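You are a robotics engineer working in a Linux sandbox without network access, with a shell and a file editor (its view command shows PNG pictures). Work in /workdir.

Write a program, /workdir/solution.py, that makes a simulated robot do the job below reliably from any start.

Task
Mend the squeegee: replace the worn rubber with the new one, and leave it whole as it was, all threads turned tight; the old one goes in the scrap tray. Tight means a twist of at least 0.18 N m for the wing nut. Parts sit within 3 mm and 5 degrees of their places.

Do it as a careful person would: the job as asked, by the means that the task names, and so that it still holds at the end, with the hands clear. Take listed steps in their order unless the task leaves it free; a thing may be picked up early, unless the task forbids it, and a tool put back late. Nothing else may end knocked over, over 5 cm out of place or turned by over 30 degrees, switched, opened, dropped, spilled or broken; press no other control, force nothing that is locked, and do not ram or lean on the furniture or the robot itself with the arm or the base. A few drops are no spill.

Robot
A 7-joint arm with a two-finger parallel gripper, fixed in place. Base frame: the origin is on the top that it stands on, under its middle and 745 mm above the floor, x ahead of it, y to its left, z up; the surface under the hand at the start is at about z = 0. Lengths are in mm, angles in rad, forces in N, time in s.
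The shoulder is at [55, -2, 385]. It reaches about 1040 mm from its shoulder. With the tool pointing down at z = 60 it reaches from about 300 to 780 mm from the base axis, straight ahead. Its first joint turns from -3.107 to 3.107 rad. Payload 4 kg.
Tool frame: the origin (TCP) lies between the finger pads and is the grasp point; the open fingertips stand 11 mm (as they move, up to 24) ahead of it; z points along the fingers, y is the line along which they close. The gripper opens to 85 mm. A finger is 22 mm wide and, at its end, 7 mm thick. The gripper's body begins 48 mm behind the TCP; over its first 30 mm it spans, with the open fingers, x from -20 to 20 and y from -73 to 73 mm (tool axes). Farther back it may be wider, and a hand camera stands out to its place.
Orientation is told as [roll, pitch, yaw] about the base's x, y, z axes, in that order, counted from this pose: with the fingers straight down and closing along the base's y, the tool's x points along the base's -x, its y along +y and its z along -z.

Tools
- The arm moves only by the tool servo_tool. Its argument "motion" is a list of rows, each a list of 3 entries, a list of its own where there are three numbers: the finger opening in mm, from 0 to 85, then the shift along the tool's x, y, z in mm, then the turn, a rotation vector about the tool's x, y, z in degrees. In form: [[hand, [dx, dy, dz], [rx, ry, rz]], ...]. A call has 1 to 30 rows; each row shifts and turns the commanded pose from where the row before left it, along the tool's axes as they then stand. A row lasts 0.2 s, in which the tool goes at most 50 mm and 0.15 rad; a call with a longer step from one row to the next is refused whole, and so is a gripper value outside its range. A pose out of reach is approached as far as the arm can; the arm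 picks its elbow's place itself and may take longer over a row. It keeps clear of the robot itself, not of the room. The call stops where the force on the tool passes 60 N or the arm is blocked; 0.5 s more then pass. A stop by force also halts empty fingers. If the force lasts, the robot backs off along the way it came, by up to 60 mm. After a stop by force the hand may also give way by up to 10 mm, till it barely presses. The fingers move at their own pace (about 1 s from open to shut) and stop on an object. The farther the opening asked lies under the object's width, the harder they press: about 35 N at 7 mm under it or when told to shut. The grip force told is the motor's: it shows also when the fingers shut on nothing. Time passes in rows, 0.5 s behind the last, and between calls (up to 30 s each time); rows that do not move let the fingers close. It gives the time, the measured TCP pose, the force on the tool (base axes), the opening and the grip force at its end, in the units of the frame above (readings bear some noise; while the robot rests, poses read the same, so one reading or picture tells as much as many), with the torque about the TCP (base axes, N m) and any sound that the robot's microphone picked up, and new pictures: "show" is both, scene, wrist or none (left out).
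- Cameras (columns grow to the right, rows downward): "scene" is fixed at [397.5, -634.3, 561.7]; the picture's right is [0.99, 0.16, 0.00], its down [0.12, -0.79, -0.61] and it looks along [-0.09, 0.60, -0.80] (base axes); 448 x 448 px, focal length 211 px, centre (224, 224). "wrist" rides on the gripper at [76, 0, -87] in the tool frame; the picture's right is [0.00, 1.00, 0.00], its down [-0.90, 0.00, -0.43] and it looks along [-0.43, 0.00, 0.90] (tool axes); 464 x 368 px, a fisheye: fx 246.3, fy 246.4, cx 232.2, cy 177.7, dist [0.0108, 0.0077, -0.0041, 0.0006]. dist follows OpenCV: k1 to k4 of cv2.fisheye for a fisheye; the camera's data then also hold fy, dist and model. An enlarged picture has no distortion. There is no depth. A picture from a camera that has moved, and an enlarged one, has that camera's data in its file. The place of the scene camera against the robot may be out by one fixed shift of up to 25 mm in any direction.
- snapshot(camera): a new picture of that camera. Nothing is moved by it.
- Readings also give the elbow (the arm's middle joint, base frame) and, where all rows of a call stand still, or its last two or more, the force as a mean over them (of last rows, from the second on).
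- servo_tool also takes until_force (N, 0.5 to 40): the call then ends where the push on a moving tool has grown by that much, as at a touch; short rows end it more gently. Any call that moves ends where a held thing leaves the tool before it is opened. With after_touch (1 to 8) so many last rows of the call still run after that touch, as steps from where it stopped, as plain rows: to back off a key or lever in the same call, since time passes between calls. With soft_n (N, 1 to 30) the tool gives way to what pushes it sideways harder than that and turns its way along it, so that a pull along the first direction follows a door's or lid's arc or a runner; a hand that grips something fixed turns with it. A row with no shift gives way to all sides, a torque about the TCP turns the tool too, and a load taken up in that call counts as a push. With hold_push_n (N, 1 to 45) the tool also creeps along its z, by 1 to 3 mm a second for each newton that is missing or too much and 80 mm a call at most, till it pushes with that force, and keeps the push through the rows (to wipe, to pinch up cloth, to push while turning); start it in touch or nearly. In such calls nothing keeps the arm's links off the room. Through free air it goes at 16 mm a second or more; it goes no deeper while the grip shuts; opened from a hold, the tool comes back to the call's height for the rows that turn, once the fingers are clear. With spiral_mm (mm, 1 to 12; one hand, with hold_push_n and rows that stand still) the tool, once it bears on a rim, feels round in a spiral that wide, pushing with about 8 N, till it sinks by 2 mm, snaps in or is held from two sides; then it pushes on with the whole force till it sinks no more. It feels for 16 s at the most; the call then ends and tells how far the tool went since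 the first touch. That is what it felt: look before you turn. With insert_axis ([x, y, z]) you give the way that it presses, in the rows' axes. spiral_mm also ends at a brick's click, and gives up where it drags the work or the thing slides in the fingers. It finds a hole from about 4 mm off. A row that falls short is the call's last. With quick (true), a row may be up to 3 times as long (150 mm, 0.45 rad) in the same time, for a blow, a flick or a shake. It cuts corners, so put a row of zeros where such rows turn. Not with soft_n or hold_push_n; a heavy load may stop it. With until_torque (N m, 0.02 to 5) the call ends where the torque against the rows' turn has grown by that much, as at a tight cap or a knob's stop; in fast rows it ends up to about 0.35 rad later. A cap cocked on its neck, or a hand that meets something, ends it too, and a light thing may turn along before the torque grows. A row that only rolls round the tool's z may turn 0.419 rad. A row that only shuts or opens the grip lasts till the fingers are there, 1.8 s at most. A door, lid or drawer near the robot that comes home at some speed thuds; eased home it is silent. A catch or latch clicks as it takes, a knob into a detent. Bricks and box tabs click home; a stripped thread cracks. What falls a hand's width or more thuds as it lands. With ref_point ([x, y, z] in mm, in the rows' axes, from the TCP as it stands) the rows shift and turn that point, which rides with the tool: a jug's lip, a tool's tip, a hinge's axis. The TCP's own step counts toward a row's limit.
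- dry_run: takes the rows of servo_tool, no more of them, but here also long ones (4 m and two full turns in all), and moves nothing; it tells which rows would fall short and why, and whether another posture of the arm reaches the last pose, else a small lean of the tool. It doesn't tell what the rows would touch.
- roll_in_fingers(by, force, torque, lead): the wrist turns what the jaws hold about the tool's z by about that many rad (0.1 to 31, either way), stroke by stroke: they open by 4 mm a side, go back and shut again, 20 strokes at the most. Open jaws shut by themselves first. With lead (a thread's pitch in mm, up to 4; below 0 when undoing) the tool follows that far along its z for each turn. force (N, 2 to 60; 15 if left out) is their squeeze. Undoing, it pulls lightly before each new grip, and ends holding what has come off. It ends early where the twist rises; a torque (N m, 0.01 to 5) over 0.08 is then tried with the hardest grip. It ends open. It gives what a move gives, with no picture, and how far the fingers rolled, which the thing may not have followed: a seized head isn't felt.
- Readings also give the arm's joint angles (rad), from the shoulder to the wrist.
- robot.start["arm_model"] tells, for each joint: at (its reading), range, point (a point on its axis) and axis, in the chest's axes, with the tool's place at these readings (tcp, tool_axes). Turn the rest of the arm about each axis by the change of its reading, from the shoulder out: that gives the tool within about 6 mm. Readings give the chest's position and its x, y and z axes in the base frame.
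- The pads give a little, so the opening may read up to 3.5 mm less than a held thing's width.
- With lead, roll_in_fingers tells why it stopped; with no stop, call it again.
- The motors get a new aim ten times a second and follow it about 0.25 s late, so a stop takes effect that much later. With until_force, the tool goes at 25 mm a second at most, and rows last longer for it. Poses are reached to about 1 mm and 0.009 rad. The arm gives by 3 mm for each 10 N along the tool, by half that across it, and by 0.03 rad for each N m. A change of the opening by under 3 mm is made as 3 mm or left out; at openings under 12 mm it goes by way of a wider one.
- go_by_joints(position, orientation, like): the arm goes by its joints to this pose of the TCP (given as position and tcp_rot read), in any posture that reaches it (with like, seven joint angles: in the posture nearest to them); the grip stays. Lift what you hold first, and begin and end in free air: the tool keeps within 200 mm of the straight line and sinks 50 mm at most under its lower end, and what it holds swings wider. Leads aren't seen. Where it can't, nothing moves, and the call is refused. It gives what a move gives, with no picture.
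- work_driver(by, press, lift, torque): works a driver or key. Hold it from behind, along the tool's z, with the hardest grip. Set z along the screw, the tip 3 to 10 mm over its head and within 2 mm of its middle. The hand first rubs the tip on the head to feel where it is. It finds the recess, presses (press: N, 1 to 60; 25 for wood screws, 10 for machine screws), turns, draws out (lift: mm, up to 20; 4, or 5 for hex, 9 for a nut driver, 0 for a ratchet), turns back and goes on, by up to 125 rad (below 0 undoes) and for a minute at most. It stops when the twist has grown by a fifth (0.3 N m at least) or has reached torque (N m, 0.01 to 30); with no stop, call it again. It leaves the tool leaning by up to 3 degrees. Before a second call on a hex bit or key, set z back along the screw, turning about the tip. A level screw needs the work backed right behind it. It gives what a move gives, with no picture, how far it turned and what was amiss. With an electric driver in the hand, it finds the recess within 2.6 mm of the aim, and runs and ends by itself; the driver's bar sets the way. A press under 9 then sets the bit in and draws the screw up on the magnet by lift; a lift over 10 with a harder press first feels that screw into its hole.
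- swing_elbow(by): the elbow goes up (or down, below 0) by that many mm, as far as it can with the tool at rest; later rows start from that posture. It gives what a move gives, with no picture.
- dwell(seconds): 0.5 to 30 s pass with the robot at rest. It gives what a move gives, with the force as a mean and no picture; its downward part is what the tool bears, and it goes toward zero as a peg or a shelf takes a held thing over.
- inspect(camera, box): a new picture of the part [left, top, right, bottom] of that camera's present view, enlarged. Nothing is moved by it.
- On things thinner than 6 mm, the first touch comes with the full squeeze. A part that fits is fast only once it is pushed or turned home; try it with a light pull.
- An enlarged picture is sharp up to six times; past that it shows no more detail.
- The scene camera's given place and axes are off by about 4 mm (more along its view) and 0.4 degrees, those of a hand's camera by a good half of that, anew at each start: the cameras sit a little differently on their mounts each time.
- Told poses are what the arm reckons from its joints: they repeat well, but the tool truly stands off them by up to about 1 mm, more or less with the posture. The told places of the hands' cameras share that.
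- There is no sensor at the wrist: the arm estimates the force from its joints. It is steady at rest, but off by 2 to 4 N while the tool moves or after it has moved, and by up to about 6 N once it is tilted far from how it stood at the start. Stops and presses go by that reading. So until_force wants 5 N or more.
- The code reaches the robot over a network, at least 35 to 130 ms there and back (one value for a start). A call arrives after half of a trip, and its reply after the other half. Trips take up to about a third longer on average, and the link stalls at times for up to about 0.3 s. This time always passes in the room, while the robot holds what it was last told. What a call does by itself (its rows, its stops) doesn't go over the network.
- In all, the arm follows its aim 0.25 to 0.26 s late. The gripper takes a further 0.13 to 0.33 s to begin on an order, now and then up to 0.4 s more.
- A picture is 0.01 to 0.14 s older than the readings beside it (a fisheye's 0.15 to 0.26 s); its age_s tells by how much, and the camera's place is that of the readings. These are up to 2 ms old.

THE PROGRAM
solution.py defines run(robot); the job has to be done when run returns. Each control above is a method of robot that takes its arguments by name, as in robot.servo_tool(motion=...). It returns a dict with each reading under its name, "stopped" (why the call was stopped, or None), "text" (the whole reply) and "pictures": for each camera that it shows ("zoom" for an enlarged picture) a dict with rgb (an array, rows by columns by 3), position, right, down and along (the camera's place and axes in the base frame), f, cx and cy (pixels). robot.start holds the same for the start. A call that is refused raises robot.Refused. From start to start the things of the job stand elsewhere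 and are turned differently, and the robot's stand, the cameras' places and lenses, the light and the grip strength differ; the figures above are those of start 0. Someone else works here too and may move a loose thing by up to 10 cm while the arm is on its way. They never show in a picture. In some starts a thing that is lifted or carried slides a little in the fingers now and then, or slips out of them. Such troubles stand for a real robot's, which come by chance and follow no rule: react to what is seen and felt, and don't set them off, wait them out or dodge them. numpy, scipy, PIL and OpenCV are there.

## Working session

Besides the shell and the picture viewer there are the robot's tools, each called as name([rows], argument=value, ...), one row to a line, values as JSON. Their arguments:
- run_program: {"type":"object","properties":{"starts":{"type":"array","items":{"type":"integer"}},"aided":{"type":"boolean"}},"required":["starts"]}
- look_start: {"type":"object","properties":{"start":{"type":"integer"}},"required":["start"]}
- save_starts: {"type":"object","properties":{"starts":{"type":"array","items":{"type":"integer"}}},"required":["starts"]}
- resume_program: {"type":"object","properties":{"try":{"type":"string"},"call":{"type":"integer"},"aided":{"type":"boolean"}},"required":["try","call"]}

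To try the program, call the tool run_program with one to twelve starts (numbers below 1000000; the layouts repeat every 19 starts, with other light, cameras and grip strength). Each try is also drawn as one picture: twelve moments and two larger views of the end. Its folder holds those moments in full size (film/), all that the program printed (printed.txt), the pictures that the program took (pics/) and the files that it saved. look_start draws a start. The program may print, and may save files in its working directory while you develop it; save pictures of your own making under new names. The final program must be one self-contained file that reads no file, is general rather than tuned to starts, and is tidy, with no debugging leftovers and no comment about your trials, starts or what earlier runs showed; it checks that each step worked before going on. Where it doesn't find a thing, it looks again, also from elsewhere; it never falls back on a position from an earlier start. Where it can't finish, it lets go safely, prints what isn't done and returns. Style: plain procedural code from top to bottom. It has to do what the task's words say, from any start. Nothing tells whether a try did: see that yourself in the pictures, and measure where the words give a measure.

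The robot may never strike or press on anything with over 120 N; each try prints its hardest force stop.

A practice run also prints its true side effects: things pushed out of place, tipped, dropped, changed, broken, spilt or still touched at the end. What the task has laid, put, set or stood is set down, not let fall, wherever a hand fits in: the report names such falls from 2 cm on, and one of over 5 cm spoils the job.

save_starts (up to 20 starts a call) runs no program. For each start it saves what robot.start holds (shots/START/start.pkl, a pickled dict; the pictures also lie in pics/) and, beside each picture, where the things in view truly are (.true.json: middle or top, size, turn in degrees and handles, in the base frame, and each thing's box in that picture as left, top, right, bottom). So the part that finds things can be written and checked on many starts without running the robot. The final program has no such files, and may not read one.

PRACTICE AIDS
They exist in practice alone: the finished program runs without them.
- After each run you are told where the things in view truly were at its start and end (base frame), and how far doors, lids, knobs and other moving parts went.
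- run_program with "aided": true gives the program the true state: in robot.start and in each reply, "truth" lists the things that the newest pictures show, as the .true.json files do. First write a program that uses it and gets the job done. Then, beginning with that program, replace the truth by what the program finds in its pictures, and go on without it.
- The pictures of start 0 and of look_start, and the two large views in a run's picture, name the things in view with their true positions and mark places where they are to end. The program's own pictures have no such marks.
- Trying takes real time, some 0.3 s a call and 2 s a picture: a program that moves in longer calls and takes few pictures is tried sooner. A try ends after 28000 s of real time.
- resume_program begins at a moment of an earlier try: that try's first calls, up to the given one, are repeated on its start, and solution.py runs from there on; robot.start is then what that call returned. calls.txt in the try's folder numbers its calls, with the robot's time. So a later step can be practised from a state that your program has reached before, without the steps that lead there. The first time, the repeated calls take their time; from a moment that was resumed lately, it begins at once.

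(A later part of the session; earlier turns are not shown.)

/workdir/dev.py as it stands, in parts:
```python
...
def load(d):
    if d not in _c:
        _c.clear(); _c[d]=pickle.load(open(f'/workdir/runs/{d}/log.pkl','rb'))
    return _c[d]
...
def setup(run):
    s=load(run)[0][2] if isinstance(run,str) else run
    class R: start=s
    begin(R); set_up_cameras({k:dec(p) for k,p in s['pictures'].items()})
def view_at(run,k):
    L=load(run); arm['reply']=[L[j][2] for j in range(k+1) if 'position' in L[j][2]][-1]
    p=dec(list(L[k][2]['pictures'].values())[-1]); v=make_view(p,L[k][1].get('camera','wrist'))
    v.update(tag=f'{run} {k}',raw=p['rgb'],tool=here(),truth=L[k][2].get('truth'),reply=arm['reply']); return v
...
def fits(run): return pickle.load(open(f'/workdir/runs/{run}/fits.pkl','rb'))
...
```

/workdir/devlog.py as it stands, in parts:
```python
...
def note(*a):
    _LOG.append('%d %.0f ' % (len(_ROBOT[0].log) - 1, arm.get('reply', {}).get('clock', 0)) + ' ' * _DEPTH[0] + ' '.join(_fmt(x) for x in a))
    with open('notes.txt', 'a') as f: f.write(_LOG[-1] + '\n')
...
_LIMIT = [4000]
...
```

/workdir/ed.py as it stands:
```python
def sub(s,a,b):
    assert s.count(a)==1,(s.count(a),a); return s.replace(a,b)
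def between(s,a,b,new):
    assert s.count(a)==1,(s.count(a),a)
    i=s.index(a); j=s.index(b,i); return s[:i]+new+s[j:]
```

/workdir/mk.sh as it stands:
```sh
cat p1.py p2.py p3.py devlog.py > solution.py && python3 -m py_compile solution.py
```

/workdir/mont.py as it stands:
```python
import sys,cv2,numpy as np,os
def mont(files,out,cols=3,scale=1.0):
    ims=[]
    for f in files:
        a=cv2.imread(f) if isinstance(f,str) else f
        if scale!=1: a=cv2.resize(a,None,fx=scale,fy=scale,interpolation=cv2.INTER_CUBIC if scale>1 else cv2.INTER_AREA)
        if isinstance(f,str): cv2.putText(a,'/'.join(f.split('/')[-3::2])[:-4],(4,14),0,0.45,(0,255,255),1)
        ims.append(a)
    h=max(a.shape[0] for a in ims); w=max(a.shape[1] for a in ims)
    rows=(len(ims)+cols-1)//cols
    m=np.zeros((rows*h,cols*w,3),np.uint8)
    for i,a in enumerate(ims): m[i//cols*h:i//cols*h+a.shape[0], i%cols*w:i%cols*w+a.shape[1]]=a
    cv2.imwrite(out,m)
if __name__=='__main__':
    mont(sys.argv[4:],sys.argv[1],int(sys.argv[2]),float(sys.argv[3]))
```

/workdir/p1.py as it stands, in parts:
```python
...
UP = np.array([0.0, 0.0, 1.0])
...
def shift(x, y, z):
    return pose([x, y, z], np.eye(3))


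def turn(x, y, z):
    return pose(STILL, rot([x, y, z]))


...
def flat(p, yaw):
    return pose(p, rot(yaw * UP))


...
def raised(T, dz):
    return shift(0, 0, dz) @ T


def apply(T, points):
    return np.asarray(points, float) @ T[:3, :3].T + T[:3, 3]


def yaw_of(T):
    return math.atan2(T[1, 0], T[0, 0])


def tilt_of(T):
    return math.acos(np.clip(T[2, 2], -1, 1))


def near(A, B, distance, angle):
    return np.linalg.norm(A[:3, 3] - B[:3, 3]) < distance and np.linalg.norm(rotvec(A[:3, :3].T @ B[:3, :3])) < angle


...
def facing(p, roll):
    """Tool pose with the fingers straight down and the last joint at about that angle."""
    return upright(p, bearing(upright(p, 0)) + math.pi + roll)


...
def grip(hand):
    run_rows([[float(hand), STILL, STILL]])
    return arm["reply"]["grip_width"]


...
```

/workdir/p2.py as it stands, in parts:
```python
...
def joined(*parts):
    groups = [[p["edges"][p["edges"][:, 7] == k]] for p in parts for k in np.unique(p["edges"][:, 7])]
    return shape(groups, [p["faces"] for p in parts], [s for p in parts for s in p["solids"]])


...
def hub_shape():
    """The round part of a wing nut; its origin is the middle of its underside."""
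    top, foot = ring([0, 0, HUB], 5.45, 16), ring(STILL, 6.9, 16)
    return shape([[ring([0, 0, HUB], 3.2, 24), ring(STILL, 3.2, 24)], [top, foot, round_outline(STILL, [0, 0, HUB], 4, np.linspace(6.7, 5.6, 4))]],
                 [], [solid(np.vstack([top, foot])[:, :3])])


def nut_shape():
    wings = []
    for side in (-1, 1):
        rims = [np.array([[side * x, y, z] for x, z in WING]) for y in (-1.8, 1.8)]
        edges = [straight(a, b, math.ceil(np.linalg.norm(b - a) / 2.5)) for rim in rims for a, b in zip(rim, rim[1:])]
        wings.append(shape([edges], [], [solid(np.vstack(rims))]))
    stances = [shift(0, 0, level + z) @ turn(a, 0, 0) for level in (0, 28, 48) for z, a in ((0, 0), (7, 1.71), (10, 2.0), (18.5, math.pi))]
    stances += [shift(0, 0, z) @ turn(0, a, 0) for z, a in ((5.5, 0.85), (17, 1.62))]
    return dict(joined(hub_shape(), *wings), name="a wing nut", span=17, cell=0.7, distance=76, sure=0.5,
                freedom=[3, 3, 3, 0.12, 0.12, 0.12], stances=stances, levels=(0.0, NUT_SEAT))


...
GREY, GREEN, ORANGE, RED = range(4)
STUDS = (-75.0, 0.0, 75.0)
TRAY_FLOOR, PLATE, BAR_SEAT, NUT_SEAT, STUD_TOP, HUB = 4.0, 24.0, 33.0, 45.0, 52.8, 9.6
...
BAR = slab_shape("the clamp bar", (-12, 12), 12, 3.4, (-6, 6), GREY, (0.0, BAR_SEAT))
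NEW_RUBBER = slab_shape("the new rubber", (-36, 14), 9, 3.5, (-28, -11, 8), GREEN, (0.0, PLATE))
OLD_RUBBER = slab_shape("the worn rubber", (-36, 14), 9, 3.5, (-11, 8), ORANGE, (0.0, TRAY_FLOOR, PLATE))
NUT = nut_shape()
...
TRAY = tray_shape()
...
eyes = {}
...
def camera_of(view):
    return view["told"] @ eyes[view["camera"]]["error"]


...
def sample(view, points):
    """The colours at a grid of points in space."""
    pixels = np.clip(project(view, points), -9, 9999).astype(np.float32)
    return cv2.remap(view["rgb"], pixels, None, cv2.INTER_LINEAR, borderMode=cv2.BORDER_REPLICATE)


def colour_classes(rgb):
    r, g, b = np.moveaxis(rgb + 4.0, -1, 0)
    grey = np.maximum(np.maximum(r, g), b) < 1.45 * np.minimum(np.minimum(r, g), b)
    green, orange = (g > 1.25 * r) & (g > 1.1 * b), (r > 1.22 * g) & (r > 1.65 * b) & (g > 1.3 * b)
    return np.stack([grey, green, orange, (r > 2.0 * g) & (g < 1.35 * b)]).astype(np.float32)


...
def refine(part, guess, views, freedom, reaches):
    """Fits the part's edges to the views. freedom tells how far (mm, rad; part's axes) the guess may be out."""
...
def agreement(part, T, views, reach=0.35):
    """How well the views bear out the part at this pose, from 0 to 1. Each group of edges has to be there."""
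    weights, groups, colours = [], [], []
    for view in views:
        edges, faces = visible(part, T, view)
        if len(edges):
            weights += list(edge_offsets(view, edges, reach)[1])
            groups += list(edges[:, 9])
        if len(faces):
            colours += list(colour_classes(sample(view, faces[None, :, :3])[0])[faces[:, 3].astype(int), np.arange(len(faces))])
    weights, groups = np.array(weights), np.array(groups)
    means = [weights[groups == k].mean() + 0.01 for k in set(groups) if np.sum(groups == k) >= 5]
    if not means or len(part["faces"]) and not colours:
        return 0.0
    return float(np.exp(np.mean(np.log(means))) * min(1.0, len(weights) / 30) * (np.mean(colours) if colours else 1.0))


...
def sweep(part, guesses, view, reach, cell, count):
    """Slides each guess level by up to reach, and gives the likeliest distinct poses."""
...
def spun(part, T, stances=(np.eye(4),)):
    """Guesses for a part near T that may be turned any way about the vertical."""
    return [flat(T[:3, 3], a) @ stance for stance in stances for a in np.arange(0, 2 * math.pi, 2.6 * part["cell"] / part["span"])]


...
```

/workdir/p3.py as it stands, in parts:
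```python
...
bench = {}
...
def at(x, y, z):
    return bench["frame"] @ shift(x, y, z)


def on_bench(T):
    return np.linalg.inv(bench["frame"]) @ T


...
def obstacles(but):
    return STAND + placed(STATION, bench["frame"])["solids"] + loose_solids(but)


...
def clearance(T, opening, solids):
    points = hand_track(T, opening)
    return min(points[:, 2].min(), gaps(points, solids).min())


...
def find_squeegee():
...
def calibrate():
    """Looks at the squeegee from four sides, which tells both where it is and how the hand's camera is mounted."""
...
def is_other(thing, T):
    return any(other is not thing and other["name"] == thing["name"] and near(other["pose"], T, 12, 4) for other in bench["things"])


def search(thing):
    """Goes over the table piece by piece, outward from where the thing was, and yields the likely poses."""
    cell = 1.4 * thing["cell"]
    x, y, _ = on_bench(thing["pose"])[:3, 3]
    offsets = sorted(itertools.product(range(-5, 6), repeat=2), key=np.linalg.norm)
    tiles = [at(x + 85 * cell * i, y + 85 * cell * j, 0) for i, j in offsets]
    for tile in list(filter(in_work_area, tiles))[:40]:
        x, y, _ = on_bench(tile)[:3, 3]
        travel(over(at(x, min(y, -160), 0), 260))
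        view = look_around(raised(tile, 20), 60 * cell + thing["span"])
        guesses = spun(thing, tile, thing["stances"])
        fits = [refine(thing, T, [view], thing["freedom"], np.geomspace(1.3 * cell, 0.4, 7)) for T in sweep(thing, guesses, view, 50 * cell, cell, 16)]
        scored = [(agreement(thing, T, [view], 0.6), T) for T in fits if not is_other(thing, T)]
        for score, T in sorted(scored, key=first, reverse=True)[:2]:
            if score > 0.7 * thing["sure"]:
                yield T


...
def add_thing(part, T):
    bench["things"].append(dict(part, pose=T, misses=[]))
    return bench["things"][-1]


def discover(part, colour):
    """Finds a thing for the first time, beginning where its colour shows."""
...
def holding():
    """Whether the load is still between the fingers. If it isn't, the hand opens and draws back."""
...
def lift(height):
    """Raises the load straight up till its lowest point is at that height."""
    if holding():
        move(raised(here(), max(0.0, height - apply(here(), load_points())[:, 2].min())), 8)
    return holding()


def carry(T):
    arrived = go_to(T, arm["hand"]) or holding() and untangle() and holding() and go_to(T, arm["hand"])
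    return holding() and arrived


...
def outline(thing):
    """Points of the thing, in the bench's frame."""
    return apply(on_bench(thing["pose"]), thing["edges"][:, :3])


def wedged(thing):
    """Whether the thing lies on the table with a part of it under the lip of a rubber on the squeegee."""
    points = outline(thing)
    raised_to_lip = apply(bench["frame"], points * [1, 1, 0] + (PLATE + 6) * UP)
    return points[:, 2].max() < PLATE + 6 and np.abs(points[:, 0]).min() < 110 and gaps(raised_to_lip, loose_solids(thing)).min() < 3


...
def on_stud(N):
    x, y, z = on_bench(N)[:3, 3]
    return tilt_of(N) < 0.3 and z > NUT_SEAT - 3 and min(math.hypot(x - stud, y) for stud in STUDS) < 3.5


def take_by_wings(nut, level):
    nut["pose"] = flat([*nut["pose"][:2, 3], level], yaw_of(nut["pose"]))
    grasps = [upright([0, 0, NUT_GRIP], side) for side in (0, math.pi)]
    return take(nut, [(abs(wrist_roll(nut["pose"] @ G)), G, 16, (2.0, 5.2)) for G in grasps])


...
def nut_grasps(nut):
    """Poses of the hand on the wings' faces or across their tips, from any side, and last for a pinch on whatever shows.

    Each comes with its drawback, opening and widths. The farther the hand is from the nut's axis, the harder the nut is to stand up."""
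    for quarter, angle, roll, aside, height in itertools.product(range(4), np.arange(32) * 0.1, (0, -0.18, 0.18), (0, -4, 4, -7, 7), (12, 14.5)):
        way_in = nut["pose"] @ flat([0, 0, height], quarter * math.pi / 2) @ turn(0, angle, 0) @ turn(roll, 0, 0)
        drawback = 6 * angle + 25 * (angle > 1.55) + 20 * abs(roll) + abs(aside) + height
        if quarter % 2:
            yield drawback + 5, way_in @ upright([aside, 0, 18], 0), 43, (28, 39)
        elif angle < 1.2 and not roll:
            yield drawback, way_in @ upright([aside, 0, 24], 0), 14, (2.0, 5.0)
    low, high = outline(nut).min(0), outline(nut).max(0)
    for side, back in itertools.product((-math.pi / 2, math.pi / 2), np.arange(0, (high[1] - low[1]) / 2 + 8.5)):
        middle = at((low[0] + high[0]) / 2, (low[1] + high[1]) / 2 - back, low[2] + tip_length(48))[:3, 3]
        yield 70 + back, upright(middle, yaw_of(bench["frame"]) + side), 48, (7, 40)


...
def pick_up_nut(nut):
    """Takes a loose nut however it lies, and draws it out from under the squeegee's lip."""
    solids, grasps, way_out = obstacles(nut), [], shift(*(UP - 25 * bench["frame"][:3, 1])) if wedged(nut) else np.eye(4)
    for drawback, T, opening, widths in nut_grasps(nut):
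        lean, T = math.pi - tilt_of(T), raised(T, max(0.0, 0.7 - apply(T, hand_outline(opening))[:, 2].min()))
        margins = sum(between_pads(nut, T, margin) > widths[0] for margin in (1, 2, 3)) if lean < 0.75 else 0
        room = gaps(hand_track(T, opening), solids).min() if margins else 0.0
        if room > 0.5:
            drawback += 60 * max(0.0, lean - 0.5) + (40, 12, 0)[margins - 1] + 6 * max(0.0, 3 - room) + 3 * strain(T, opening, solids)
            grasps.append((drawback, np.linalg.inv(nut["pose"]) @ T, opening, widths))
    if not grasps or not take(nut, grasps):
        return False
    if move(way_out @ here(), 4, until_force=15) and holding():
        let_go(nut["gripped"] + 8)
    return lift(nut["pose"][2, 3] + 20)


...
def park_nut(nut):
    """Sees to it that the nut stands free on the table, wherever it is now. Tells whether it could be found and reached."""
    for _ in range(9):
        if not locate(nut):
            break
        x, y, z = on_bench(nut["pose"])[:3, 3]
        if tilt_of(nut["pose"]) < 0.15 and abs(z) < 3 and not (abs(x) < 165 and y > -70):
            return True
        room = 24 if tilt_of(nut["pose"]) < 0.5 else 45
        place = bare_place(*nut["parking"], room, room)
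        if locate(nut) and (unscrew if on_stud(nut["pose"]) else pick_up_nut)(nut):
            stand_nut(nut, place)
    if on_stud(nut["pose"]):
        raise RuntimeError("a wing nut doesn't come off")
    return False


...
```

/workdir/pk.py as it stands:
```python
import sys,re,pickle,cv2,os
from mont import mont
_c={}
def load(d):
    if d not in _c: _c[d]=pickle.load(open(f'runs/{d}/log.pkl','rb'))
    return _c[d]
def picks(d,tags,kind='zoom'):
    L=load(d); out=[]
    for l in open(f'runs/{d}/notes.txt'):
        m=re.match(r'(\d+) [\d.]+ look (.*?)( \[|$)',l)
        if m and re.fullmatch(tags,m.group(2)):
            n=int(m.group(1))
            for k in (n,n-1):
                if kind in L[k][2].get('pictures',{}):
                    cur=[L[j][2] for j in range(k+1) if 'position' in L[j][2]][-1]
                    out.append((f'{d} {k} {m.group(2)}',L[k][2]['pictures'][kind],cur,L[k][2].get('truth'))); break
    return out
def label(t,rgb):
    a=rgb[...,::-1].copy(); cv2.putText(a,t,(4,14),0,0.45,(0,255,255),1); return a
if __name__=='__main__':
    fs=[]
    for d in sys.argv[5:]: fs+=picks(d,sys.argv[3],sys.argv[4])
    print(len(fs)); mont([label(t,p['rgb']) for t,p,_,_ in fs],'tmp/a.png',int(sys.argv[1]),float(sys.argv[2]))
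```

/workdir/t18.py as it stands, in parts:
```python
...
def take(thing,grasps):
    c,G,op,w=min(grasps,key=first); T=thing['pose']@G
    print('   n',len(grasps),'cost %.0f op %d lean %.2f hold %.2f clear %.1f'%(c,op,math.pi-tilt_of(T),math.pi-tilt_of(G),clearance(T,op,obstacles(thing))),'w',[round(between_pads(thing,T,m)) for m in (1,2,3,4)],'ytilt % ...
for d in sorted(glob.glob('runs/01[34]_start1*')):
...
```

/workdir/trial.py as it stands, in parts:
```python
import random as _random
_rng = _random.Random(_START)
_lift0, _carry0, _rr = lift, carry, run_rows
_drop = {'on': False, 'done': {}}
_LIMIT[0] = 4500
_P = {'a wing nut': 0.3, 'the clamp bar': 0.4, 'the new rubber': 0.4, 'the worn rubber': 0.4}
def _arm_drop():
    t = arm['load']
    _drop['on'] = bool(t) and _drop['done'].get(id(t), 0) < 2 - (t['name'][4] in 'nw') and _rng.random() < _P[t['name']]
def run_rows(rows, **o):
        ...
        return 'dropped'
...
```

```bash
cd /workdir && ls old runs | head -150 | tr '\n' ' '; ls runs/013_start114; grep -n "def nut_grasps" -A32 runs/013_start114/solution.py 2>/dev/null || grep -n "def nut_grasps" -A32 old/p3_v13.py
```

```text
old: aided.py motion.py p1_v1.py p1_v11.py p1_v13.py p1_v14.py p1_v16.py p1_v17.py p2_v1.py p2_v11.py p2_v13.py p2_v14.py p2_v16.py p2_v17.py p3_v1.py p3_v11.py p3_v13.py p3_v14.py p3_v16.py p3_v17.py trial_drop.py trial_hard.py trial_hard_last.py  runs: 002_start0 003_start0 004_start0 005_start0 005_start1 005_start11 005_start18 005_start3 005_start8 006_start0 006_start1 006_start11 006_start13 006_start14 006_start3 006_start8 006_start9 007_start0 007_start1 007_start13 007_start14 007_start6 007_start9 008_start0 008_start1 008_start10 008_start11 008_start12 008_start17 008_start18 008_start2 008_start4 008_start5 008_start6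 008_start8 009_start0 009_start1 009_start10 009_start2 009_start4 009_start8 010_start6 011_start0 011_start1 011_start10 011_start11 011_start17 011_start18 011_start2 011_start3 011_start4 011_start5 011_start6 011_start8 012_start19 012_start20 012_start21 012_start22 012_start25 012_start26 012_start27 012_start28 012_start31 012_start33 012_start34 012_start37 013_start114 013_start115 013_start116 013_start117 013_start122 013_start123 013_start132 013_start209 013_start210 013_start211 013_start217 013_start220 014_start114 014_start115 014_start116 014_start117 014_start122 014_start123 014_start132 014_start209 014_start210 014_start211 014_start217 014_start220 015_start380 015_start381 015_start382 015_start385 015_start386 015_start387 015_start388 015_start390 015_start392 015_start395 015_start396 015_start398 016_start401 016_start402 016_start403 016_start404 016_start408 016_start410 016_start412 016_start413 016_start416 016_start420 016_start422 016_start423 017_start570 017_start571 017_start572 017_start573 017_start575 017_start577 017_start578 017_start579 017_start581 017_start583 calls.txt
film
film.png
fits.pkl
log.pkl
notes.txt
pics
printed.txt
solution.py
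1104:def nut_grasps():
1105-    """Grasps on the wings' faces or across their tips, from above or from any side, each with its drawback and opening."""
1106-    for quarter, angle, aside, height in itertools.product(range(4), np.arange(20) * 0.1, (0, -4, 4, -8, 8), (12, 14.5)):
1107-        tips = quarter % 2
1108-        grasp = flat([0, 0, height], quarter * math.pi / 2) @ turn(0, angle, 0) @ upright([aside, 0, 20 if tips else 24], 0)
1109-        yield 6 * angle + 5 * tips + abs(aside) + height, grasp, 43 if tips else 14
1110-
1111-
1112-def pick_up_nut(nut):
1113-    """Takes a loose nut however it lies, and draws it out from under the squeegee's lip."""
1114-    solids, grasps, way_out = obstacles(nut), [], shift(*(UP - 20 * bench["frame"][:3, 1])) if wedged(nut) else np.eye(4)
1115-    for cost, G, opening in nut_grasps():
1116-        T = nut["pose"] @ G
1117-        lean = math.pi - tilt_of(T)
1118-        if lean < 0.9 and clearance(T, opening, solids) > -1:
1119-            grasps.append((cost + 60 * max(0.0, lean - 0.45) + 3 * strain(T, opening, solids), G, opening))
1120-    if not grasps or not take(nut, grasps, (2.0, 40.0)):
1121-        return False
1122-    move(way_out @ here(), 4)
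1123-    return holding() and lift(nut["pose"][2, 3] + 20)
1124-
1125-
1126-def stand_nut(nut, place):
1127-    """Sets the held nut down as upright as the hand can lean."""
1128-    lean, solids, options = min(math.pi - tilt_of(nut["hold"]), 1.08), obstacles(nut), []
1129-    for yaw in np.arange(12) * math.pi / 6:
1130-        T = flat(STILL, yaw_of(bench["frame"]) + yaw) @ turn(0, lean, 0) @ upright(STILL, 0)
1131-        points = apply(T, load_points())
1132-        T[:3, 3] = place[:3, 3] - [*points[:, :2].mean(0), points[:, 2].min()]
1133-        options.append((strain(T, nut["gripped"] + 12, solids) + 3 * lean * abs(wrist_roll(T)) + abs(wrist_roll(T) - present_roll()), T))
1134-    T = min(options, key=first)[1]
1135-    if carry(raised(T, 34)) and lower(T, 6 + 6 * lean, 6) < 10 and holding():
1136-        let_go(nut["gripped"] + 14)
```

```bash
cd /workdir && python3 - <<'E'
import pickle,numpy as np
np.set_printoptions(precision=2,suppress=True,linewidth=200)
R=pickle.load(open('tmp/nutfits.pkl','rb'))
print(len(R))
print('false')
for r in sorted([r for r in R if r[3]>=4 and r[2]>0.48],key=lambda r:-r[5])[:14]: print(r[0],r[1],np.round(r[2:],2))
print('true weak view')
for r in sorted([r for r in R if r[3]<4],key=lambda r:r[5])[:32]: print(r[0],r[1],np.round(r[2:],2))
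E
cat t20.py
```

```text
1546
false
017_start581 734 [   0.84   99.      1.      0.82   69.39 -133.18    8.42   99.03]
017_start581 777 [   0.82   99.      1.      0.81   65.02 -132.44    7.58   95.66]
017_start581 762 [   0.81   99.      1.      0.8    64.93 -132.08    7.58   96.13]
017_start581 749 [   0.81   99.      1.      0.8    68.65 -132.18    6.76   98.6 ]
017_start581 768 [   0.81   99.      1.      0.8    64.43 -131.73    6.43   95.52]
017_start581 709 [   0.79   99.      1.      0.79   69.24 -128.69    7.41   98.78]
017_start581 740 [   0.8    99.      1.      0.78   68.48 -132.03    6.35   98.64]
017_start581 703 [   0.79   99.      1.      0.78   69.69 -129.08    8.3    98.7 ]
017_start581 852 [   0.76   99.      1.      0.75    7.05 -186.77    0.58    1.18]
014_start117 1174 [  0.75  99.     0.94   0.75  43.15 -34.85   1.15   1.43]
017_start581 718 [   0.77   99.      1.      0.75   69.25 -128.86    7.58   98.6 ]
017_start581 824 [   0.73   99.      1.      0.73   64.72 -138.54    8.11   97.66]
017_start581 818 [   0.74   99.      1.      0.73   64.75 -138.43    8.31   98.01]
017_start581 790 [   0.72   99.      1.      0.7    67.11 -137.23    8.6   101.27]
true weak view
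014_start114 979 [  0.48   1.23   0.81   0.34  12.92 -29.03  -0.2    1.76]
014_start114 973 [  0.49   1.1    0.81   0.34  13.05 -29.23   0.02   1.54]
012_start34 740 [  0.57   0.56   0.94   0.35  92.51 -44.62   3.76  12.17]
013_start123 575 [  0.55   1.23   0.94   0.36  21.89 -44.29   3.8    8.63]
012_start34 749 [  0.58   0.88   0.94   0.36  92.81 -43.83   3.54  16.8 ]
013_start123 598 [  0.57   2.3    0.94   0.37  21.31 -45.     5.14  10.49]
012_start34 718 [  0.56   1.53   0.94   0.38  92.54 -45.41   2.59   2.48]
013_start123 592 [  0.58   2.02   0.94   0.38  21.89 -43.23   2.28  10.8 ]
013_start117 881 [  0.62   2.19   1.     0.38  10.55 -37.82   8.62  94.98]
013_start123 1122 [  0.45   1.62   0.81   0.38  21.66 -34.21   1.25   1.52]
012_start34 727 [  0.57   2.06   0.94   0.39  92.37 -45.24   2.03   1.94]
013_start115 138 [  0.43   1.18   1.     0.4  -39.68 -44.75   0.27   2.24]
013_start123 980 [  0.54   1.13   0.81   0.4   42.49 -22.63  37.35   3.02]
013_start123 607 [  0.58   1.44   0.94   0.41  21.65 -45.43   3.83   3.28]
013_start123 569 [  0.59   1.13   0.94   0.41  21.86 -44.57   3.81   7.58]
013_start123 281 [  0.54   1.85   0.94   0.42 -21.18 -41.03   4.25  24.83]
013_start123 971 [  0.55   0.91   0.81   0.43  42.58 -22.13  37.09   0.85]
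013_start123 1077 [  0.49   1.96   0.88   0.43  21.61 -33.97   1.44   2.44]
013_start123 1098 [  0.48   1.4    0.81   0.45  21.34 -34.02   0.57   2.3 ]
012_start21 162 [  0.59   0.96   0.69   0.45   1.7  -46.46   6.9  100.43]
013_start123 1116 [  0.49   2.04   0.81   0.46  21.83 -34.07   1.54   2.45]
013_start123 1083 [  0.48   1.4    0.81   0.46  21.47 -33.99   0.64   1.61]
013_start123 1104 [  0.49   1.57   0.81   0.46  20.77 -33.88  -0.38   1.63]
013_start117 566 [  0.51   1.06   1.     0.47  -8.76 -46.64   2.67   8.53]
013_start117 543 [  0.5    0.8    0.88   0.47  -9.76 -44.21   3.39   7.99]
014_start122 1187 [  0.49   1.15   1.     0.49  40.3  -46.57   2.88   9.14]
012_start27 258 [  0.58   0.82   0.88   0.49  38.57 -34.1    0.     0.  ]
013_start123 965 [  0.55   1.05   0.81   0.49  42.55 -22.18  37.43   1.52]
013_start117 549 [  0.53   0.7    0.81   0.5   -9.95 -45.7    4.24   6.12]
013_start122 1325 [  0.68   1.66   0.94   0.5   20.9  -29.53   9.03 101.43]
012_start27 264 [  0.58   1.     1.     0.51  38.69 -34.46   0.59   1.94]
012_start27 346 [  0.59   1.14   1.     0.51  38.58 -34.46   0.69   1.84]
exec(open('/workdir/dev.py').read())
HANDLE=block((-112,112),(30,100),(-50,58))
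for run,k,part in (('013_start210',495,OLD_RUBBER),('013_start217',598,OLD_RUBBER)):
    setup(run); Fs=fits(run); eyes['wrist']['error']=Fs[-1]['error']; F=Fs[-1]['frame']; bench.update(frame=F,things=[])
    v=view_at(run,k); m=np.zeros(v['rgb'].shape[:2],np.uint8); cv2.fillConvexPoly(m,cv2.convexHull(project(v,apply(F,list(itertools.product((-115,115),(28,100),(24,52))))).astype(np.int32)),1); v['rgb']=np.where(m[...,None],v['rgb'][...,::-1],v['rgb'])
    tr=tru(v,'worn rubber'); print('truth',apply(np.linalg.inv(F),tr['centre']),tr.get('tilt'))
    tile=at(56 if '210' in run else 76,4,0); cell=1.4*part['cell']; t0=time.time()
    c=sweep(part,spun(part,tile,part['stances']),v,50*cell,cell,16); t1=time.time()
    out=[]
    for T in c:
        R=refine(part,T,[v],part['freedom'],np.geomspace(1.3*cell,0.4,7)); out.append((agreement(part,R,[v],0.6),R,T))
    for q,R,T in out: print('  %.2f'%q,apply(on_bench(R),[0,-11,4.5]),'tilt %.0f <- %.0f'%(math.degrees(tilt_of(R)),math.degrees(tilt_of(T))))
    print(t1-t0,time.time()-t1)
```

```bash
cd /workdir && python3 - <<'E'
import pickle,numpy as np
np.set_printoptions(precision=2,suppress=True,linewidth=200)
R=pickle.load(open('tmp/nutfits.pkl','rb'))
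print('false')
for r in sorted([r for r in R if r[3]>=4 and r[2]>0.48 and r[0]!='017_start581' and (r[3]<99 or r[5]<0.6)],key=lambda r:-r[2])[:24]: print(r[0],r[1],np.round(r[2:],2))
print('true, in the open')
O=[r for r in R if r[3]<4 and not (abs(r[6])<130 and -55<r[7]<-10)]
print(len(O))
for r in sorted(O,key=lambda r:r[5])[:16]: print(r[0],r[1],np.round(r[2:],2))
E
```

```text
false
017_start579 1882 [   0.66  190.06    0.      0.43  145.98 -298.06   11.49   77.05]
017_start579 1975 [   0.65  189.07    0.      0.43  140.13 -298.48    9.69   74.76]
017_start579 1643 [   0.64  195.71    0.      0.46  164.92 -297.77   19.27   75.16]
017_start579 1966 [   0.63  190.36    0.      0.44  141.09 -299.45   11.95   75.02]
017_start579 1932 [   0.63  191.22    0.      0.43  145.37 -299.28   12.39   74.98]
017_start579 2053 [   0.63  190.99    0.      0.49  144.12 -299.39    8.59   74.89]
017_start579 2019 [   0.63  193.2     0.      0.49  149.31 -300.17   10.71   75.91]
017_start579 2038 [   0.63  191.92    0.      0.44  146.32 -299.7     7.65   75.86]
017_start579 1697 [   0.63  196.01    0.      0.47  164.95 -297.95   18.87   72.42]
017_start579 1634 [   0.62  195.81    0.      0.43  165.06 -297.75   19.17   75.42]
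017_start579 1941 [   0.62  192.44    0.      0.48  149.8  -299.31   12.46   75.27]
017_start579 1682 [   0.62  197.33    0.      0.43  165.67 -298.85   21.6    72.52]
017_start579 1869 [   0.62  193.38    0.      0.47  159.5  -297.52   11.72   75.83]
017_start579 1703 [   0.62  204.89    0.      0.52  164.73 -307.63   18.86   74.26]
017_start579 1664 [   0.61  196.26    0.      0.44  165.27 -298.13   20.28   75.2 ]
017_start579 2010 [   0.61  191.52    0.      0.5   144.66 -299.82   10.74   75.15]
017_start579 1025 [   0.61  188.59    0.      0.59 -128.09 -159.55    5.49   65.94]
017_start579 1988 [   0.61  191.26    0.      0.48  144.97 -299.51   10.31   74.98]
017_start579 1897 [   0.61  191.77    0.      0.4   151.12 -298.39   11.75   73.97]
017_start579 1306 [   0.61   11.89    1.      0.36  102.97 -102.39   10.63    5.85]
017_start579 2032 [   0.61  189.      0.      0.38  136.96 -299.05   10.1    75.39]
017_start579 1960 [   0.6   193.26    0.      0.44  150.55 -299.99   11.7    75.39]
017_start579 2044 [   0.6   190.87    0.      0.42  144.09 -299.28    7.75   74.43]
017_start579 2065 [   0.6   191.59    0.      0.41  144.52 -299.9     7.34   75.54]
true, in the open
1053
017_start573 933 [  0.72   0.81   1.     0.66 126.68 -97.31   7.94  99.66]
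017_start577 418 [  0.75   3.01   1.     0.68 147.3  -53.1   11.73 117.08]
017_start577 449 [  0.74   2.94   1.     0.69 147.7  -53.1   11.65 117.53]
013_start132 1057 [   0.72    1.57    1.      0.69   39.4  -102.02   -0.38    1.19]
017_start573 905 [  0.72   0.68   1.     0.69 121.49 -99.53   7.19  98.64]
014_start117 765 [   0.75    2.      1.      0.7   -38.49 -107.34    9.43   98.88]
017_start577 427 [  0.76   2.34   1.     0.7  147.38 -52.81  11.03 116.71]
013_start114 762 [   0.72    1.29    1.      0.7   116.81 -106.95    0.91    0.86]
017_start577 640 [   0.73    1.03    1.      0.7   207.17 -123.65    7.57   98.89]
013_start123 300 [   0.72    0.93    1.      0.7    44.62 -104.17   -0.8     0.5 ]
014_start132 251 [  0.71   1.49   1.     0.7   41.45 -55.19   0.55   0.38]
017_start573 755 [  0.76   1.02   1.     0.71  48.65 -64.15   7.73  98.78]
017_start571 686 [  0.74   1.77   1.     0.71  28.   -75.55   9.02  97.93]
017_start571 326 [  0.72   1.22   1.     0.71 126.94 -57.02   0.81   0.7 ]
014_start114 732 [ 0.78  1.65  1.    0.71 -1.12 -0.73 44.46  0.47]
013_start132 832 [   0.72    1.02    1.      0.71   98.9  -104.62    0.1     0.94]
```

```bash
cd /workdir && python3 - <<'E'
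from ed import *
s=open('p2.py').read()
s=sub(s,"""    stances = [shift(0, 0, level + z) @ turn(a, 0, 0) for level in (0, 28, 48) for z, a in ((0, 0), (7, 1.71), (10, 2.0), (18.5, math.pi))]
    stances += [shift(0, 0, z) @ turn(0, a, 0) for z, a in ((5.5, 0.85), (17, 1.62))]
    return dict(joined(hub_shape(), *wings), name="a wing nut", span=17, cell=0.7, distance=76, sure=0.5,
                freedom=[3, 3, 3, 0.12, 0.12, 0.12], stances=stances, levels=(0.0, NUT_SEAT))
""","""    leans = ((0, 0, 0), (5, 0.85, 0), (7, 1.71, 0), (9, 2.0, 0), (18.5, math.pi, 0), (5.5, 0, 0.85))
    stances = [shift(0, 0, level + z) @ turn(a, b, 0) for level in (0, 28, 47) for z, a, b in leans] + [shift(0, 0, 17) @ turn(0, 1.62, 0)]
    core = [[side * x, 0, z] for side in (-1, 1) for x, z in ((4.5, 5), (9, 7), (12, 10), (13.5, 14))]
    return dict(joined(hub_shape(), *wings), name="a wing nut", span=17, cell=0.7, distance=76, sure=0.5,
                freedom=[3, 3, 3, 0.12, 0.12, 0.12], stances=stances, levels=(0.0, NUT_SEAT), core=core)
""")
s=sub(s,"""Each group of edges has to be there.\"\"\"
    weights, groups, colours = [], [], []
    for view in views:
""","""Each group of edges has to be there.

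    A part's core, if it has one, has to look grey from any side.\"\"\"
    weights, groups, colours = [], [], []
    for view in views:
        if "core" in part and colour_classes(sample(view, apply(T, [part["core"]])))[GREY].mean() < 0.3:
            return 0.0
""")
open('p2.py','w').write(s)
s=open('p3.py').read()
s=sub(s,'near(other["pose"], T, 12, 4)','near(other["pose"], T, 16, 4)')
s=sub(s,"43, (28, 39)","43, (32, 39)")
s=sub(s,"""    solids, grasps, way_out = obstacles(nut), [], shift(*(UP - 25 * bench["frame"][:3, 1])) if wedged(nut) else np.eye(4)
""","""    lowest = outline(nut)[:, 2].min()
    if lowest < 5:
        nut["pose"] = raised(nut["pose"], -lowest)
    solids, grasps, way_out = obstacles(nut), [], shift(*(UP - 25 * bench["frame"][:3, 1])) if wedged(nut) else np.eye(4)
""")
open('p3.py','w').write(s)
E
cat > t31.py <<'E'
exec(open('/workdir/dev.py').read())
import glob
def take(thing,grasps):
    c,G,op,w=min(grasps,key=first); T=thing['pose']@G
    P=apply(np.linalg.inv(G),[[16.8,0,11.9],[16.2,0,16.5],[-16.8,0,11.9],[-16.2,0,16.5]])
    print('   n',len(grasps),'cost %.0f op %d lean %.2f hold %.2f clear %.1f'%(c,op,math.pi-tilt_of(T),math.pi-tilt_of(G),clearance(T,op,obstacles(thing))),'x',P[:,0].round(0),'dep',(23-P[:,2]).round(0),'yt %.2f'%T[2,1],end=''); return False
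for run in sys.argv[1:]:
    run=run.replace('/','_start')
    setup(run); Fs=fits(run)
    N=[f for f in Fs if f['part']=='a wing nut' and f['q']>0.68 and len(f['calls'])==2]
    bench.update(frame=N[0]['frame'],things=[]); add_thing(OLD_RUBBER,at(0,0,24)); add_thing(BAR,at(0,0,33)); nut=add_thing(NUT,np.eye(4))
    seen=[]
    for f in N:
        T=f['T']; B=on_bench(T)
        if any(near(T,s,6,0.3) for s in seen) or on_stud(T) or tilt_of(T)<0.2 and (B[1,3]<-52 or B[2,3]>30): continue
        seen.append(T); nut['pose']=T
        print(run[2]+run[-3:],B[:3,3].round(),'yaw %.0f tilt %.0f low %.1f'%(math.degrees(yaw_of(B)),math.degrees(tilt_of(T)),outline(nut)[:,2].min()),'W' if wedged(nut) else '',end='')
        t0=time.time(); pick_up_nut(nut); print()
print(time.time()-t0)
E
python3 t31.py 017/571 017/573 017/581 017/577
cat > t32.py <<'E'
exec(open('/workdir/dev.py').read())
run='017_start579'
setup(run); Fs=fits(run); eyes['wrist']['error']=Fs[-1]['error']; F=[f for f in Fs if max(f['calls'])<300][-1]['frame']; bench.update(frame=F,things=[])
L=load(run)
for k in range(280,300):
    if L[k][0]!='inspect': continue
    v=view_at(run,k); part=NUT
    print(k,[(apply(np.linalg.inv(F),x['centre']).round(),x.get('tilt')) for x in v['truth'] or [] if x['name']=='wing nut'])
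    eye=camera_of(v); d=eye[:3,2]; p=eye[:3,3]+d*(20-eye[2,3])/d[2]
    tile=flat([*p[:2],0],yaw_of(F)); cell=1.4*part['cell']; t0=time.time()
    c=sweep(part,spun(part,tile,part['stances']),v,50*cell,cell,16); t1=time.time()
    out=[]
    for T in c:
        R=refine(part,T,[v],part['freedom'],np.geomspace(1.3*cell,0.4,7)); out.append((agreement(part,R,[v],0.6),R,T))
    print('tile',on_bench(tile)[:3,3])
    for q,R,T in sorted(out,key=first,reverse=True)[:4]: print('  %.2f'%q,apply(on_bench(R),[0,0,9]),'tilt %.0f <- %.0f'%(math.degrees(tilt_of(R)),math.degrees(tilt_of(T))))
    print(t1-t0,time.time()-t1)
E
python3 t32.py
```

```text
7571 [ 47. -87.  10.] yaw 166 tilt 114 low 0.9    n 149 cost 55 op 43 lean 0.29 hold 1.70 clear 0.7 x [1. 5. 1. 5.] dep [2. 1. 2. 1.] yt -0.01
7571 [ 49. -89.   9.] yaw 101 tilt 108 low 1.2    n 161 cost 32 op 43 lean 0.48 hold 1.40 clear 0.7 x [ 6. 10.  6. 10.] dep [1. 2. 1. 2.] yt -0.05
7571 [ 38. -85.   9.] yaw 37 tilt 99 low 1.0    n 187 cost 40 op 43 lean 0.22 hold 1.50 clear 0.7 x [ 7. 12.  7. 12.] dep [1. 2. 7. 8.] yt 0.04
7571 [ 33. -75.   8.] yaw 69 tilt 98 low 1.3    n 207 cost 38 op 43 lean 0.51 hold 1.21 clear 0.7 x [ 7. 12.  7. 12.] dep [7. 8. 1. 3.] yt 0.01
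7571 [ 29. -72.   9.] yaw 46 tilt 98 low 2.3    n 209 cost 38 op 43 lean 0.41 hold 1.30 clear 0.7 x [ 7. 12.  7. 12.] dep [7. 8. 1. 2.] yt 0.00
7571 [ 30. -67.  11.] yaw 52 tilt 117 low 1.0    n 107 cost 35 op 43 lean 0.54 hold 1.50 clear 0.7 x [ 6. 10.  6. 10.] dep [2. 2. 2. 2.] yt 0.03
7573 [ 49. -64.   8.] yaw -108 tilt 99 low 0.5    n 50 cost 73 op 48 lean 0.00 hold 1.72 clear 0.7 x [ 16.  14. -15. -16.] dep [ 3.  3. 10.  9.] yt -0.00
7573 [  99. -120.    7.] yaw 10 tilt 98 low -0.0    n 206 cost 36 op 43 lean 0.22 hold 1.50 clear 0.7 x [4. 9. 4. 9.] dep [7. 7. 1. 1.] yt 0.01
7573 [ 103. -120.    7.] yaw -44 tilt 97 low 0.3    n 206 cost 38 op 43 lean 0.29 hold 1.40 clear 0.7 x [4. 9. 4. 9.] dep [7. 7. 1. 2.] yt -0.01
7573 [ 104. -119.    7.] yaw -77 tilt 98 low -0.1    n 224 cost 44 op 43 lean 0.51 hold 1.21 clear 0.7 x [ 7. 12.  7. 12.] dep [7. 8. 1. 3.] yt -0.01
7573 [122. -99.   6.] yaw -96 tilt 99 low -0.5    n 217 cost 52 op 43 lean 0.52 hold 1.21 clear 0.7 x [ 7. 12.  7. 12.] dep [7. 9. 1. 3.] yt -0.00
7573 [127. -97.   8.] yaw -129 tilt 99 low 0.7    n 199 cost 56 op 43 lean 0.33 hold 1.40 clear 0.7 x [4. 9. 4. 9.] dep [7. 7. 1. 2.] yt -0.00
7573 [128. -92.   9.] yaw -177 tilt 114 low -0.0    n 147 cost 58 op 43 lean 0.30 hold 1.70 clear 0.7 x [1. 5. 1. 5.] dep [2. 1. 2. 1.] yt -0.00
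7581 [ 13. -75.   7.] yaw -123 tilt 99 low -0.3    n 85 cost 73 op 48 lean 0.00 hold 1.73 clear 0.7 x [ 15.  12. -13. -15.] dep [3. 3. 9. 9.] yt 0.00
7581 [  56. -132.   11.] yaw 35 tilt 116 low 0.3    n 225 cost 56 op 43 lean 0.25 hold 1.80 clear 0.7 x [1. 5. 1. 5.] dep [1. 0. 1. 0.] yt 0.10
7581 [  46. -127.    8.] yaw 2 tilt 99 low 0.6    n 204 cost 36 op 43 lean 0.22 hold 1.50 clear 0.7 x [4. 9. 4. 9.] dep [7. 7. 1. 2.] yt -0.00
7581 [  48. -123.    8.] yaw -49 tilt 97 low 1.3    n 217 cost 34 op 43 lean 0.19 hold 1.50 clear 0.7 x [0. 5. 0. 5.] dep [7. 7. 1. 1.] yt -0.00
7581 [  54. -127.    8.] yaw -95 tilt 99 low 1.3    n 219 cost 48 op 43 lean 0.22 hold 1.50 clear 0.7 x [4. 9. 4. 9.] dep [1. 2. 7. 7.] yt 0.00
7581 [  53. -134.    8.] yaw -66 tilt 98 low 0.0    n 193 cost 43 op 43 lean 0.22 hold 1.50 clear 0.7 x [ 7. 12.  7. 12.] dep [1. 2. 7. 8.] yt 0.04
7581 [  65. -131.    7.] yaw -43 tilt 96 low 0.5    n 224 cost 34 op 43 lean 0.18 hold 1.50 clear 0.7 x [0. 5. 0. 5.] dep [7. 7. 1. 1.] yt -0.00
7581 [  68. -128.    8.] yaw -78 tilt 98 low 1.3    n 221 cost 41 op 43 lean 0.31 hold 1.40 clear 0.7 x [4. 9. 4. 9.] dep [7. 7. 1. 2.] yt 0.00
7581 [151. -61.   7.] yaw -104 tilt 99 low 0.5    n 175 cost 61 op 43 lean 0.22 hold 1.50 clear 0.7 x [ 7. 12.  7. 12.] dep [8. 8. 1. 2.] yt 0.01
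7581 [  70. -129.    8.] yaw -126 tilt 99 low 1.1    n 190 cost 62 op 43 lean 0.22 hold 1.50 clear 0.7 x [4. 9. 4. 9.] dep [7. 7. 1. 2.] yt -0.01
7581 [  69. -133.    8.] yaw -177 tilt 99 low 0.9    n 172 cost 44 op 43 lean 0.23 hold 1.50 clear 0.7 x [4. 9. 4. 9.] dep [7. 7. 1. 1.] yt -0.02
7581 [  65. -132.    8.] yaw 124 tilt 96 low 0.7    n 198 cost 37 op 43 lean 0.18 hold 1.50 clear 0.7 x [4. 9. 4. 9.] dep [7. 7. 1. 2.] yt -0.02
7581 [  67. -137.    9.] yaw 93 tilt 101 low 0.7    n 228 cost 36 op 43 lean 0.27 hold 1.50 clear 0.7 x [4. 9. 4. 9.] dep [7. 7. 1. 2.] yt -0.01
7577 [147. -53.  12.] yaw 39 tilt 117 low 0.3    n 234 cost 56 op 43 lean 0.18 hold 1.90 clear 0.7 x [0. 5. 0. 5.] dep [2. 0. 2. 0.] yt 0.11
7577 [ 171. -130.    9.] yaw 90 tilt 111 low 0.4    n 171 cost 56 op 43 lean 0.04 hold 1.90 clear 0.7 x [-0.  4. -0.  4.] dep [4. 2. 4. 2.] yt -0.01
7577 [ 118. -171.    8.] yaw 85 tilt 97 low 1.2    n 235 cost 51 op 43 lean 0.21 hold 1.50 clear 0.7 x [ 7. 12.  7. 12.] dep [6. 6. 0. 1.] yt 0.07
7577 [ 129. -173.   12.] yaw 23 tilt 115 low 2.1    n 164 cost 57 op 43 lean 0.01 hold 2.00 clear 0.7 x [-0.  4. -0.  4.] dep [5. 3. 5. 3.] yt 0.00
7577 [ 204. -121.    8.] yaw 84 tilt 100 low 0.7    n 225 cost 59 op 43 lean 0.06 hold 1.80 clear 0.7 x [-0.  4. -0.  4.] dep [2. 1. 8. 6.] yt -0.02
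0.707782506942749
281 [(array([  44., -105.,    9.]), 0), (array([  98., -105.,    9.]), 0), (array([80.,  1., 56.]), 49)]
tile [80.31 -6.1   0.  ]
  0.60 [76.61 -6.43 40.54] tilt 49 <- 49
  0.50 [ 77.72 -24.79  51.71] tilt 122 <- 115
  0.49 [ 69.7  -20.62  11.98] tilt 48 <- 49
  0.49 [63.18 -8.81 51.93] tilt 118 <- 115
1.4758577346801758 0.25575995445251465
284 [(array([  44., -105.,    9.]), 0), (array([  98., -105.,    9.]), 0), (array([80.,  1., 56.]), 49)]
tile [108.27 -42.79   0.  ]
  0.65 [71.02 -1.45 40.38] tilt 49 <- 49
  0.60 [70.35 -0.65 39.83] tilt 49 <- 49
  0.41 [57.67 -3.12  5.88] tilt 98 <- 98
  0.40 [57.76 -4.11  5.69] tilt 111 <- 115
1.4484825134277344 0.22079062461853027
287 [(array([  44., -105.,    9.]), 0), (array([  98., -105.,    9.]), 0), (array([80.,  1., 56.]), 49)]
tile [ 71.42 -10.15   0.  ]
  0.68 [75.22 -4.42 40.51] tilt 49 <- 49
  0.64 [75.27 -4.85 40.18] tilt 49 <- 49
  0.64 [80.28  1.06 55.97] tilt 51 <- 49
  0.55 [ 65.46 -16.22  11.15] tilt 51 <- 49
1.4694721698760986 0.24730491638183594
290 [(array([  44., -105.,    9.]), 0), (array([  98., -105.,    9.]), 0), (array([80.,  1., 56.]), 49)]
tile [   7.06 -156.81    0.  ]
  0.00 [ -47.   -210.49    9.  ] tilt 0 <- 0
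  0.00 [ -47.   -210.49    9.  ] tilt 0 <- 0
  0.00 [ -44.84 -210.5     9.  ] tilt 0 <- 0
  0.00 [ -47.   -210.49    9.  ] tilt 0 <- 0
1.635986328125 0.10463929176330566
293 [(array([  44., -105.,    9.]), 0), (array([  98., -105.,    9.]), 0), (array([80.,  1., 56.]), 49)]
tile [  90.54 -116.05    0.  ]
  0.15 [127.73 -71.77  58.83] tilt 49 <- 49
  0.15 [128.99 -71.85  56.24] tilt 1 <- 0
  0.15 [131.56 -72.39  56.25] tilt 1 <- 0
  0.14 [133.69 -72.82  56.42] tilt 1 <- 0
1.5153653621673584 0.15727901458740234
296 [(array([  44., -105.,    9.]), 0), (array([  98., -105.,    9.]), 0), (array([80.,  1., 56.]), 49)]
tile [ 90.35 -68.53   0.  ]
  0.44 [ 94.9  -40.67  56.4 ] tilt 177 <- 180
  0.42 [110.92 -13.28  16.58] tilt 95 <- 93
  0.32 [110.95 -39.28  56.24] tilt 179 <- 180
  0.32 [101.12 -33.18  37.37] tilt 178 <- 180
1.393026351928711 0.23850154876708984
299 [(array([  44., -105.,    9.]), 0), (array([  98., -105.,    9.]), 0), (array([80.,  1., 56.]), 49)]
tile [ 105.55 -118.7     0.  ]
  0.17 [130.15 -71.45  58.34] tilt 49 <- 49
  0.17 [132.47 -72.44  58.74] tilt 49 <- 49
  0.14 [135.4  -73.12  58.71] tilt 49 <- 49
  0.11 [134.95 -74.53  58.32] tilt 49 <- 49
1.561025857925415 0.17135381698608398
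```

```bash
cd /workdir && python3 - <<'E'
from ed import *
s=open('p3.py').read()
s=sub(s,"reverse=True)[:2]:\n            if score > 0.7","reverse=True)[:3]:\n            if score > 0.7")
open('p3.py','w').write(s)
E
cat > trial.py <<'E'
import random as _random
_rng = _random.Random(_START)
_LIMIT[0] = 3000
def mend(done):
    find_squeegee(); calibrate()
    old, bar = add_thing(OLD_RUBBER, at(0, 0, PLATE)), add_thing(BAR, at(0, 0, BAR_SEAT))
    nuts = [add_thing(dict(NUT, parking=(100 + 0.75 * x, -105)), at(x, 0, NUT_SEAT)) for x in STUDS]
    tray, new = discover(TRAY, RED), discover(NEW_RUBBER, GREEN)
    nut = nuts[1]
    park_nut(nut)
    for k in range(11):
        if not take_by_wings(nut, 0.0): park_nut(nut); continue
        lift(40)
        T = facing(at(_rng.uniform(20, 110), _rng.uniform(-150, -95), 36 + _rng.uniform(25, 45))[:3, 3], _rng.uniform(-1.5, 1.5)) @ turn(0, _rng.choice((-0.7, 0.7)), 0)
        carry(T); grip(14); note('FORCED DROP', nut); grip(0); holding(); nut['misses'] = []
        if not park_nut(nut): break
E
cp trial.py old/trial_nutdrop.py; sh mk.sh
```

```text
(no output)
```

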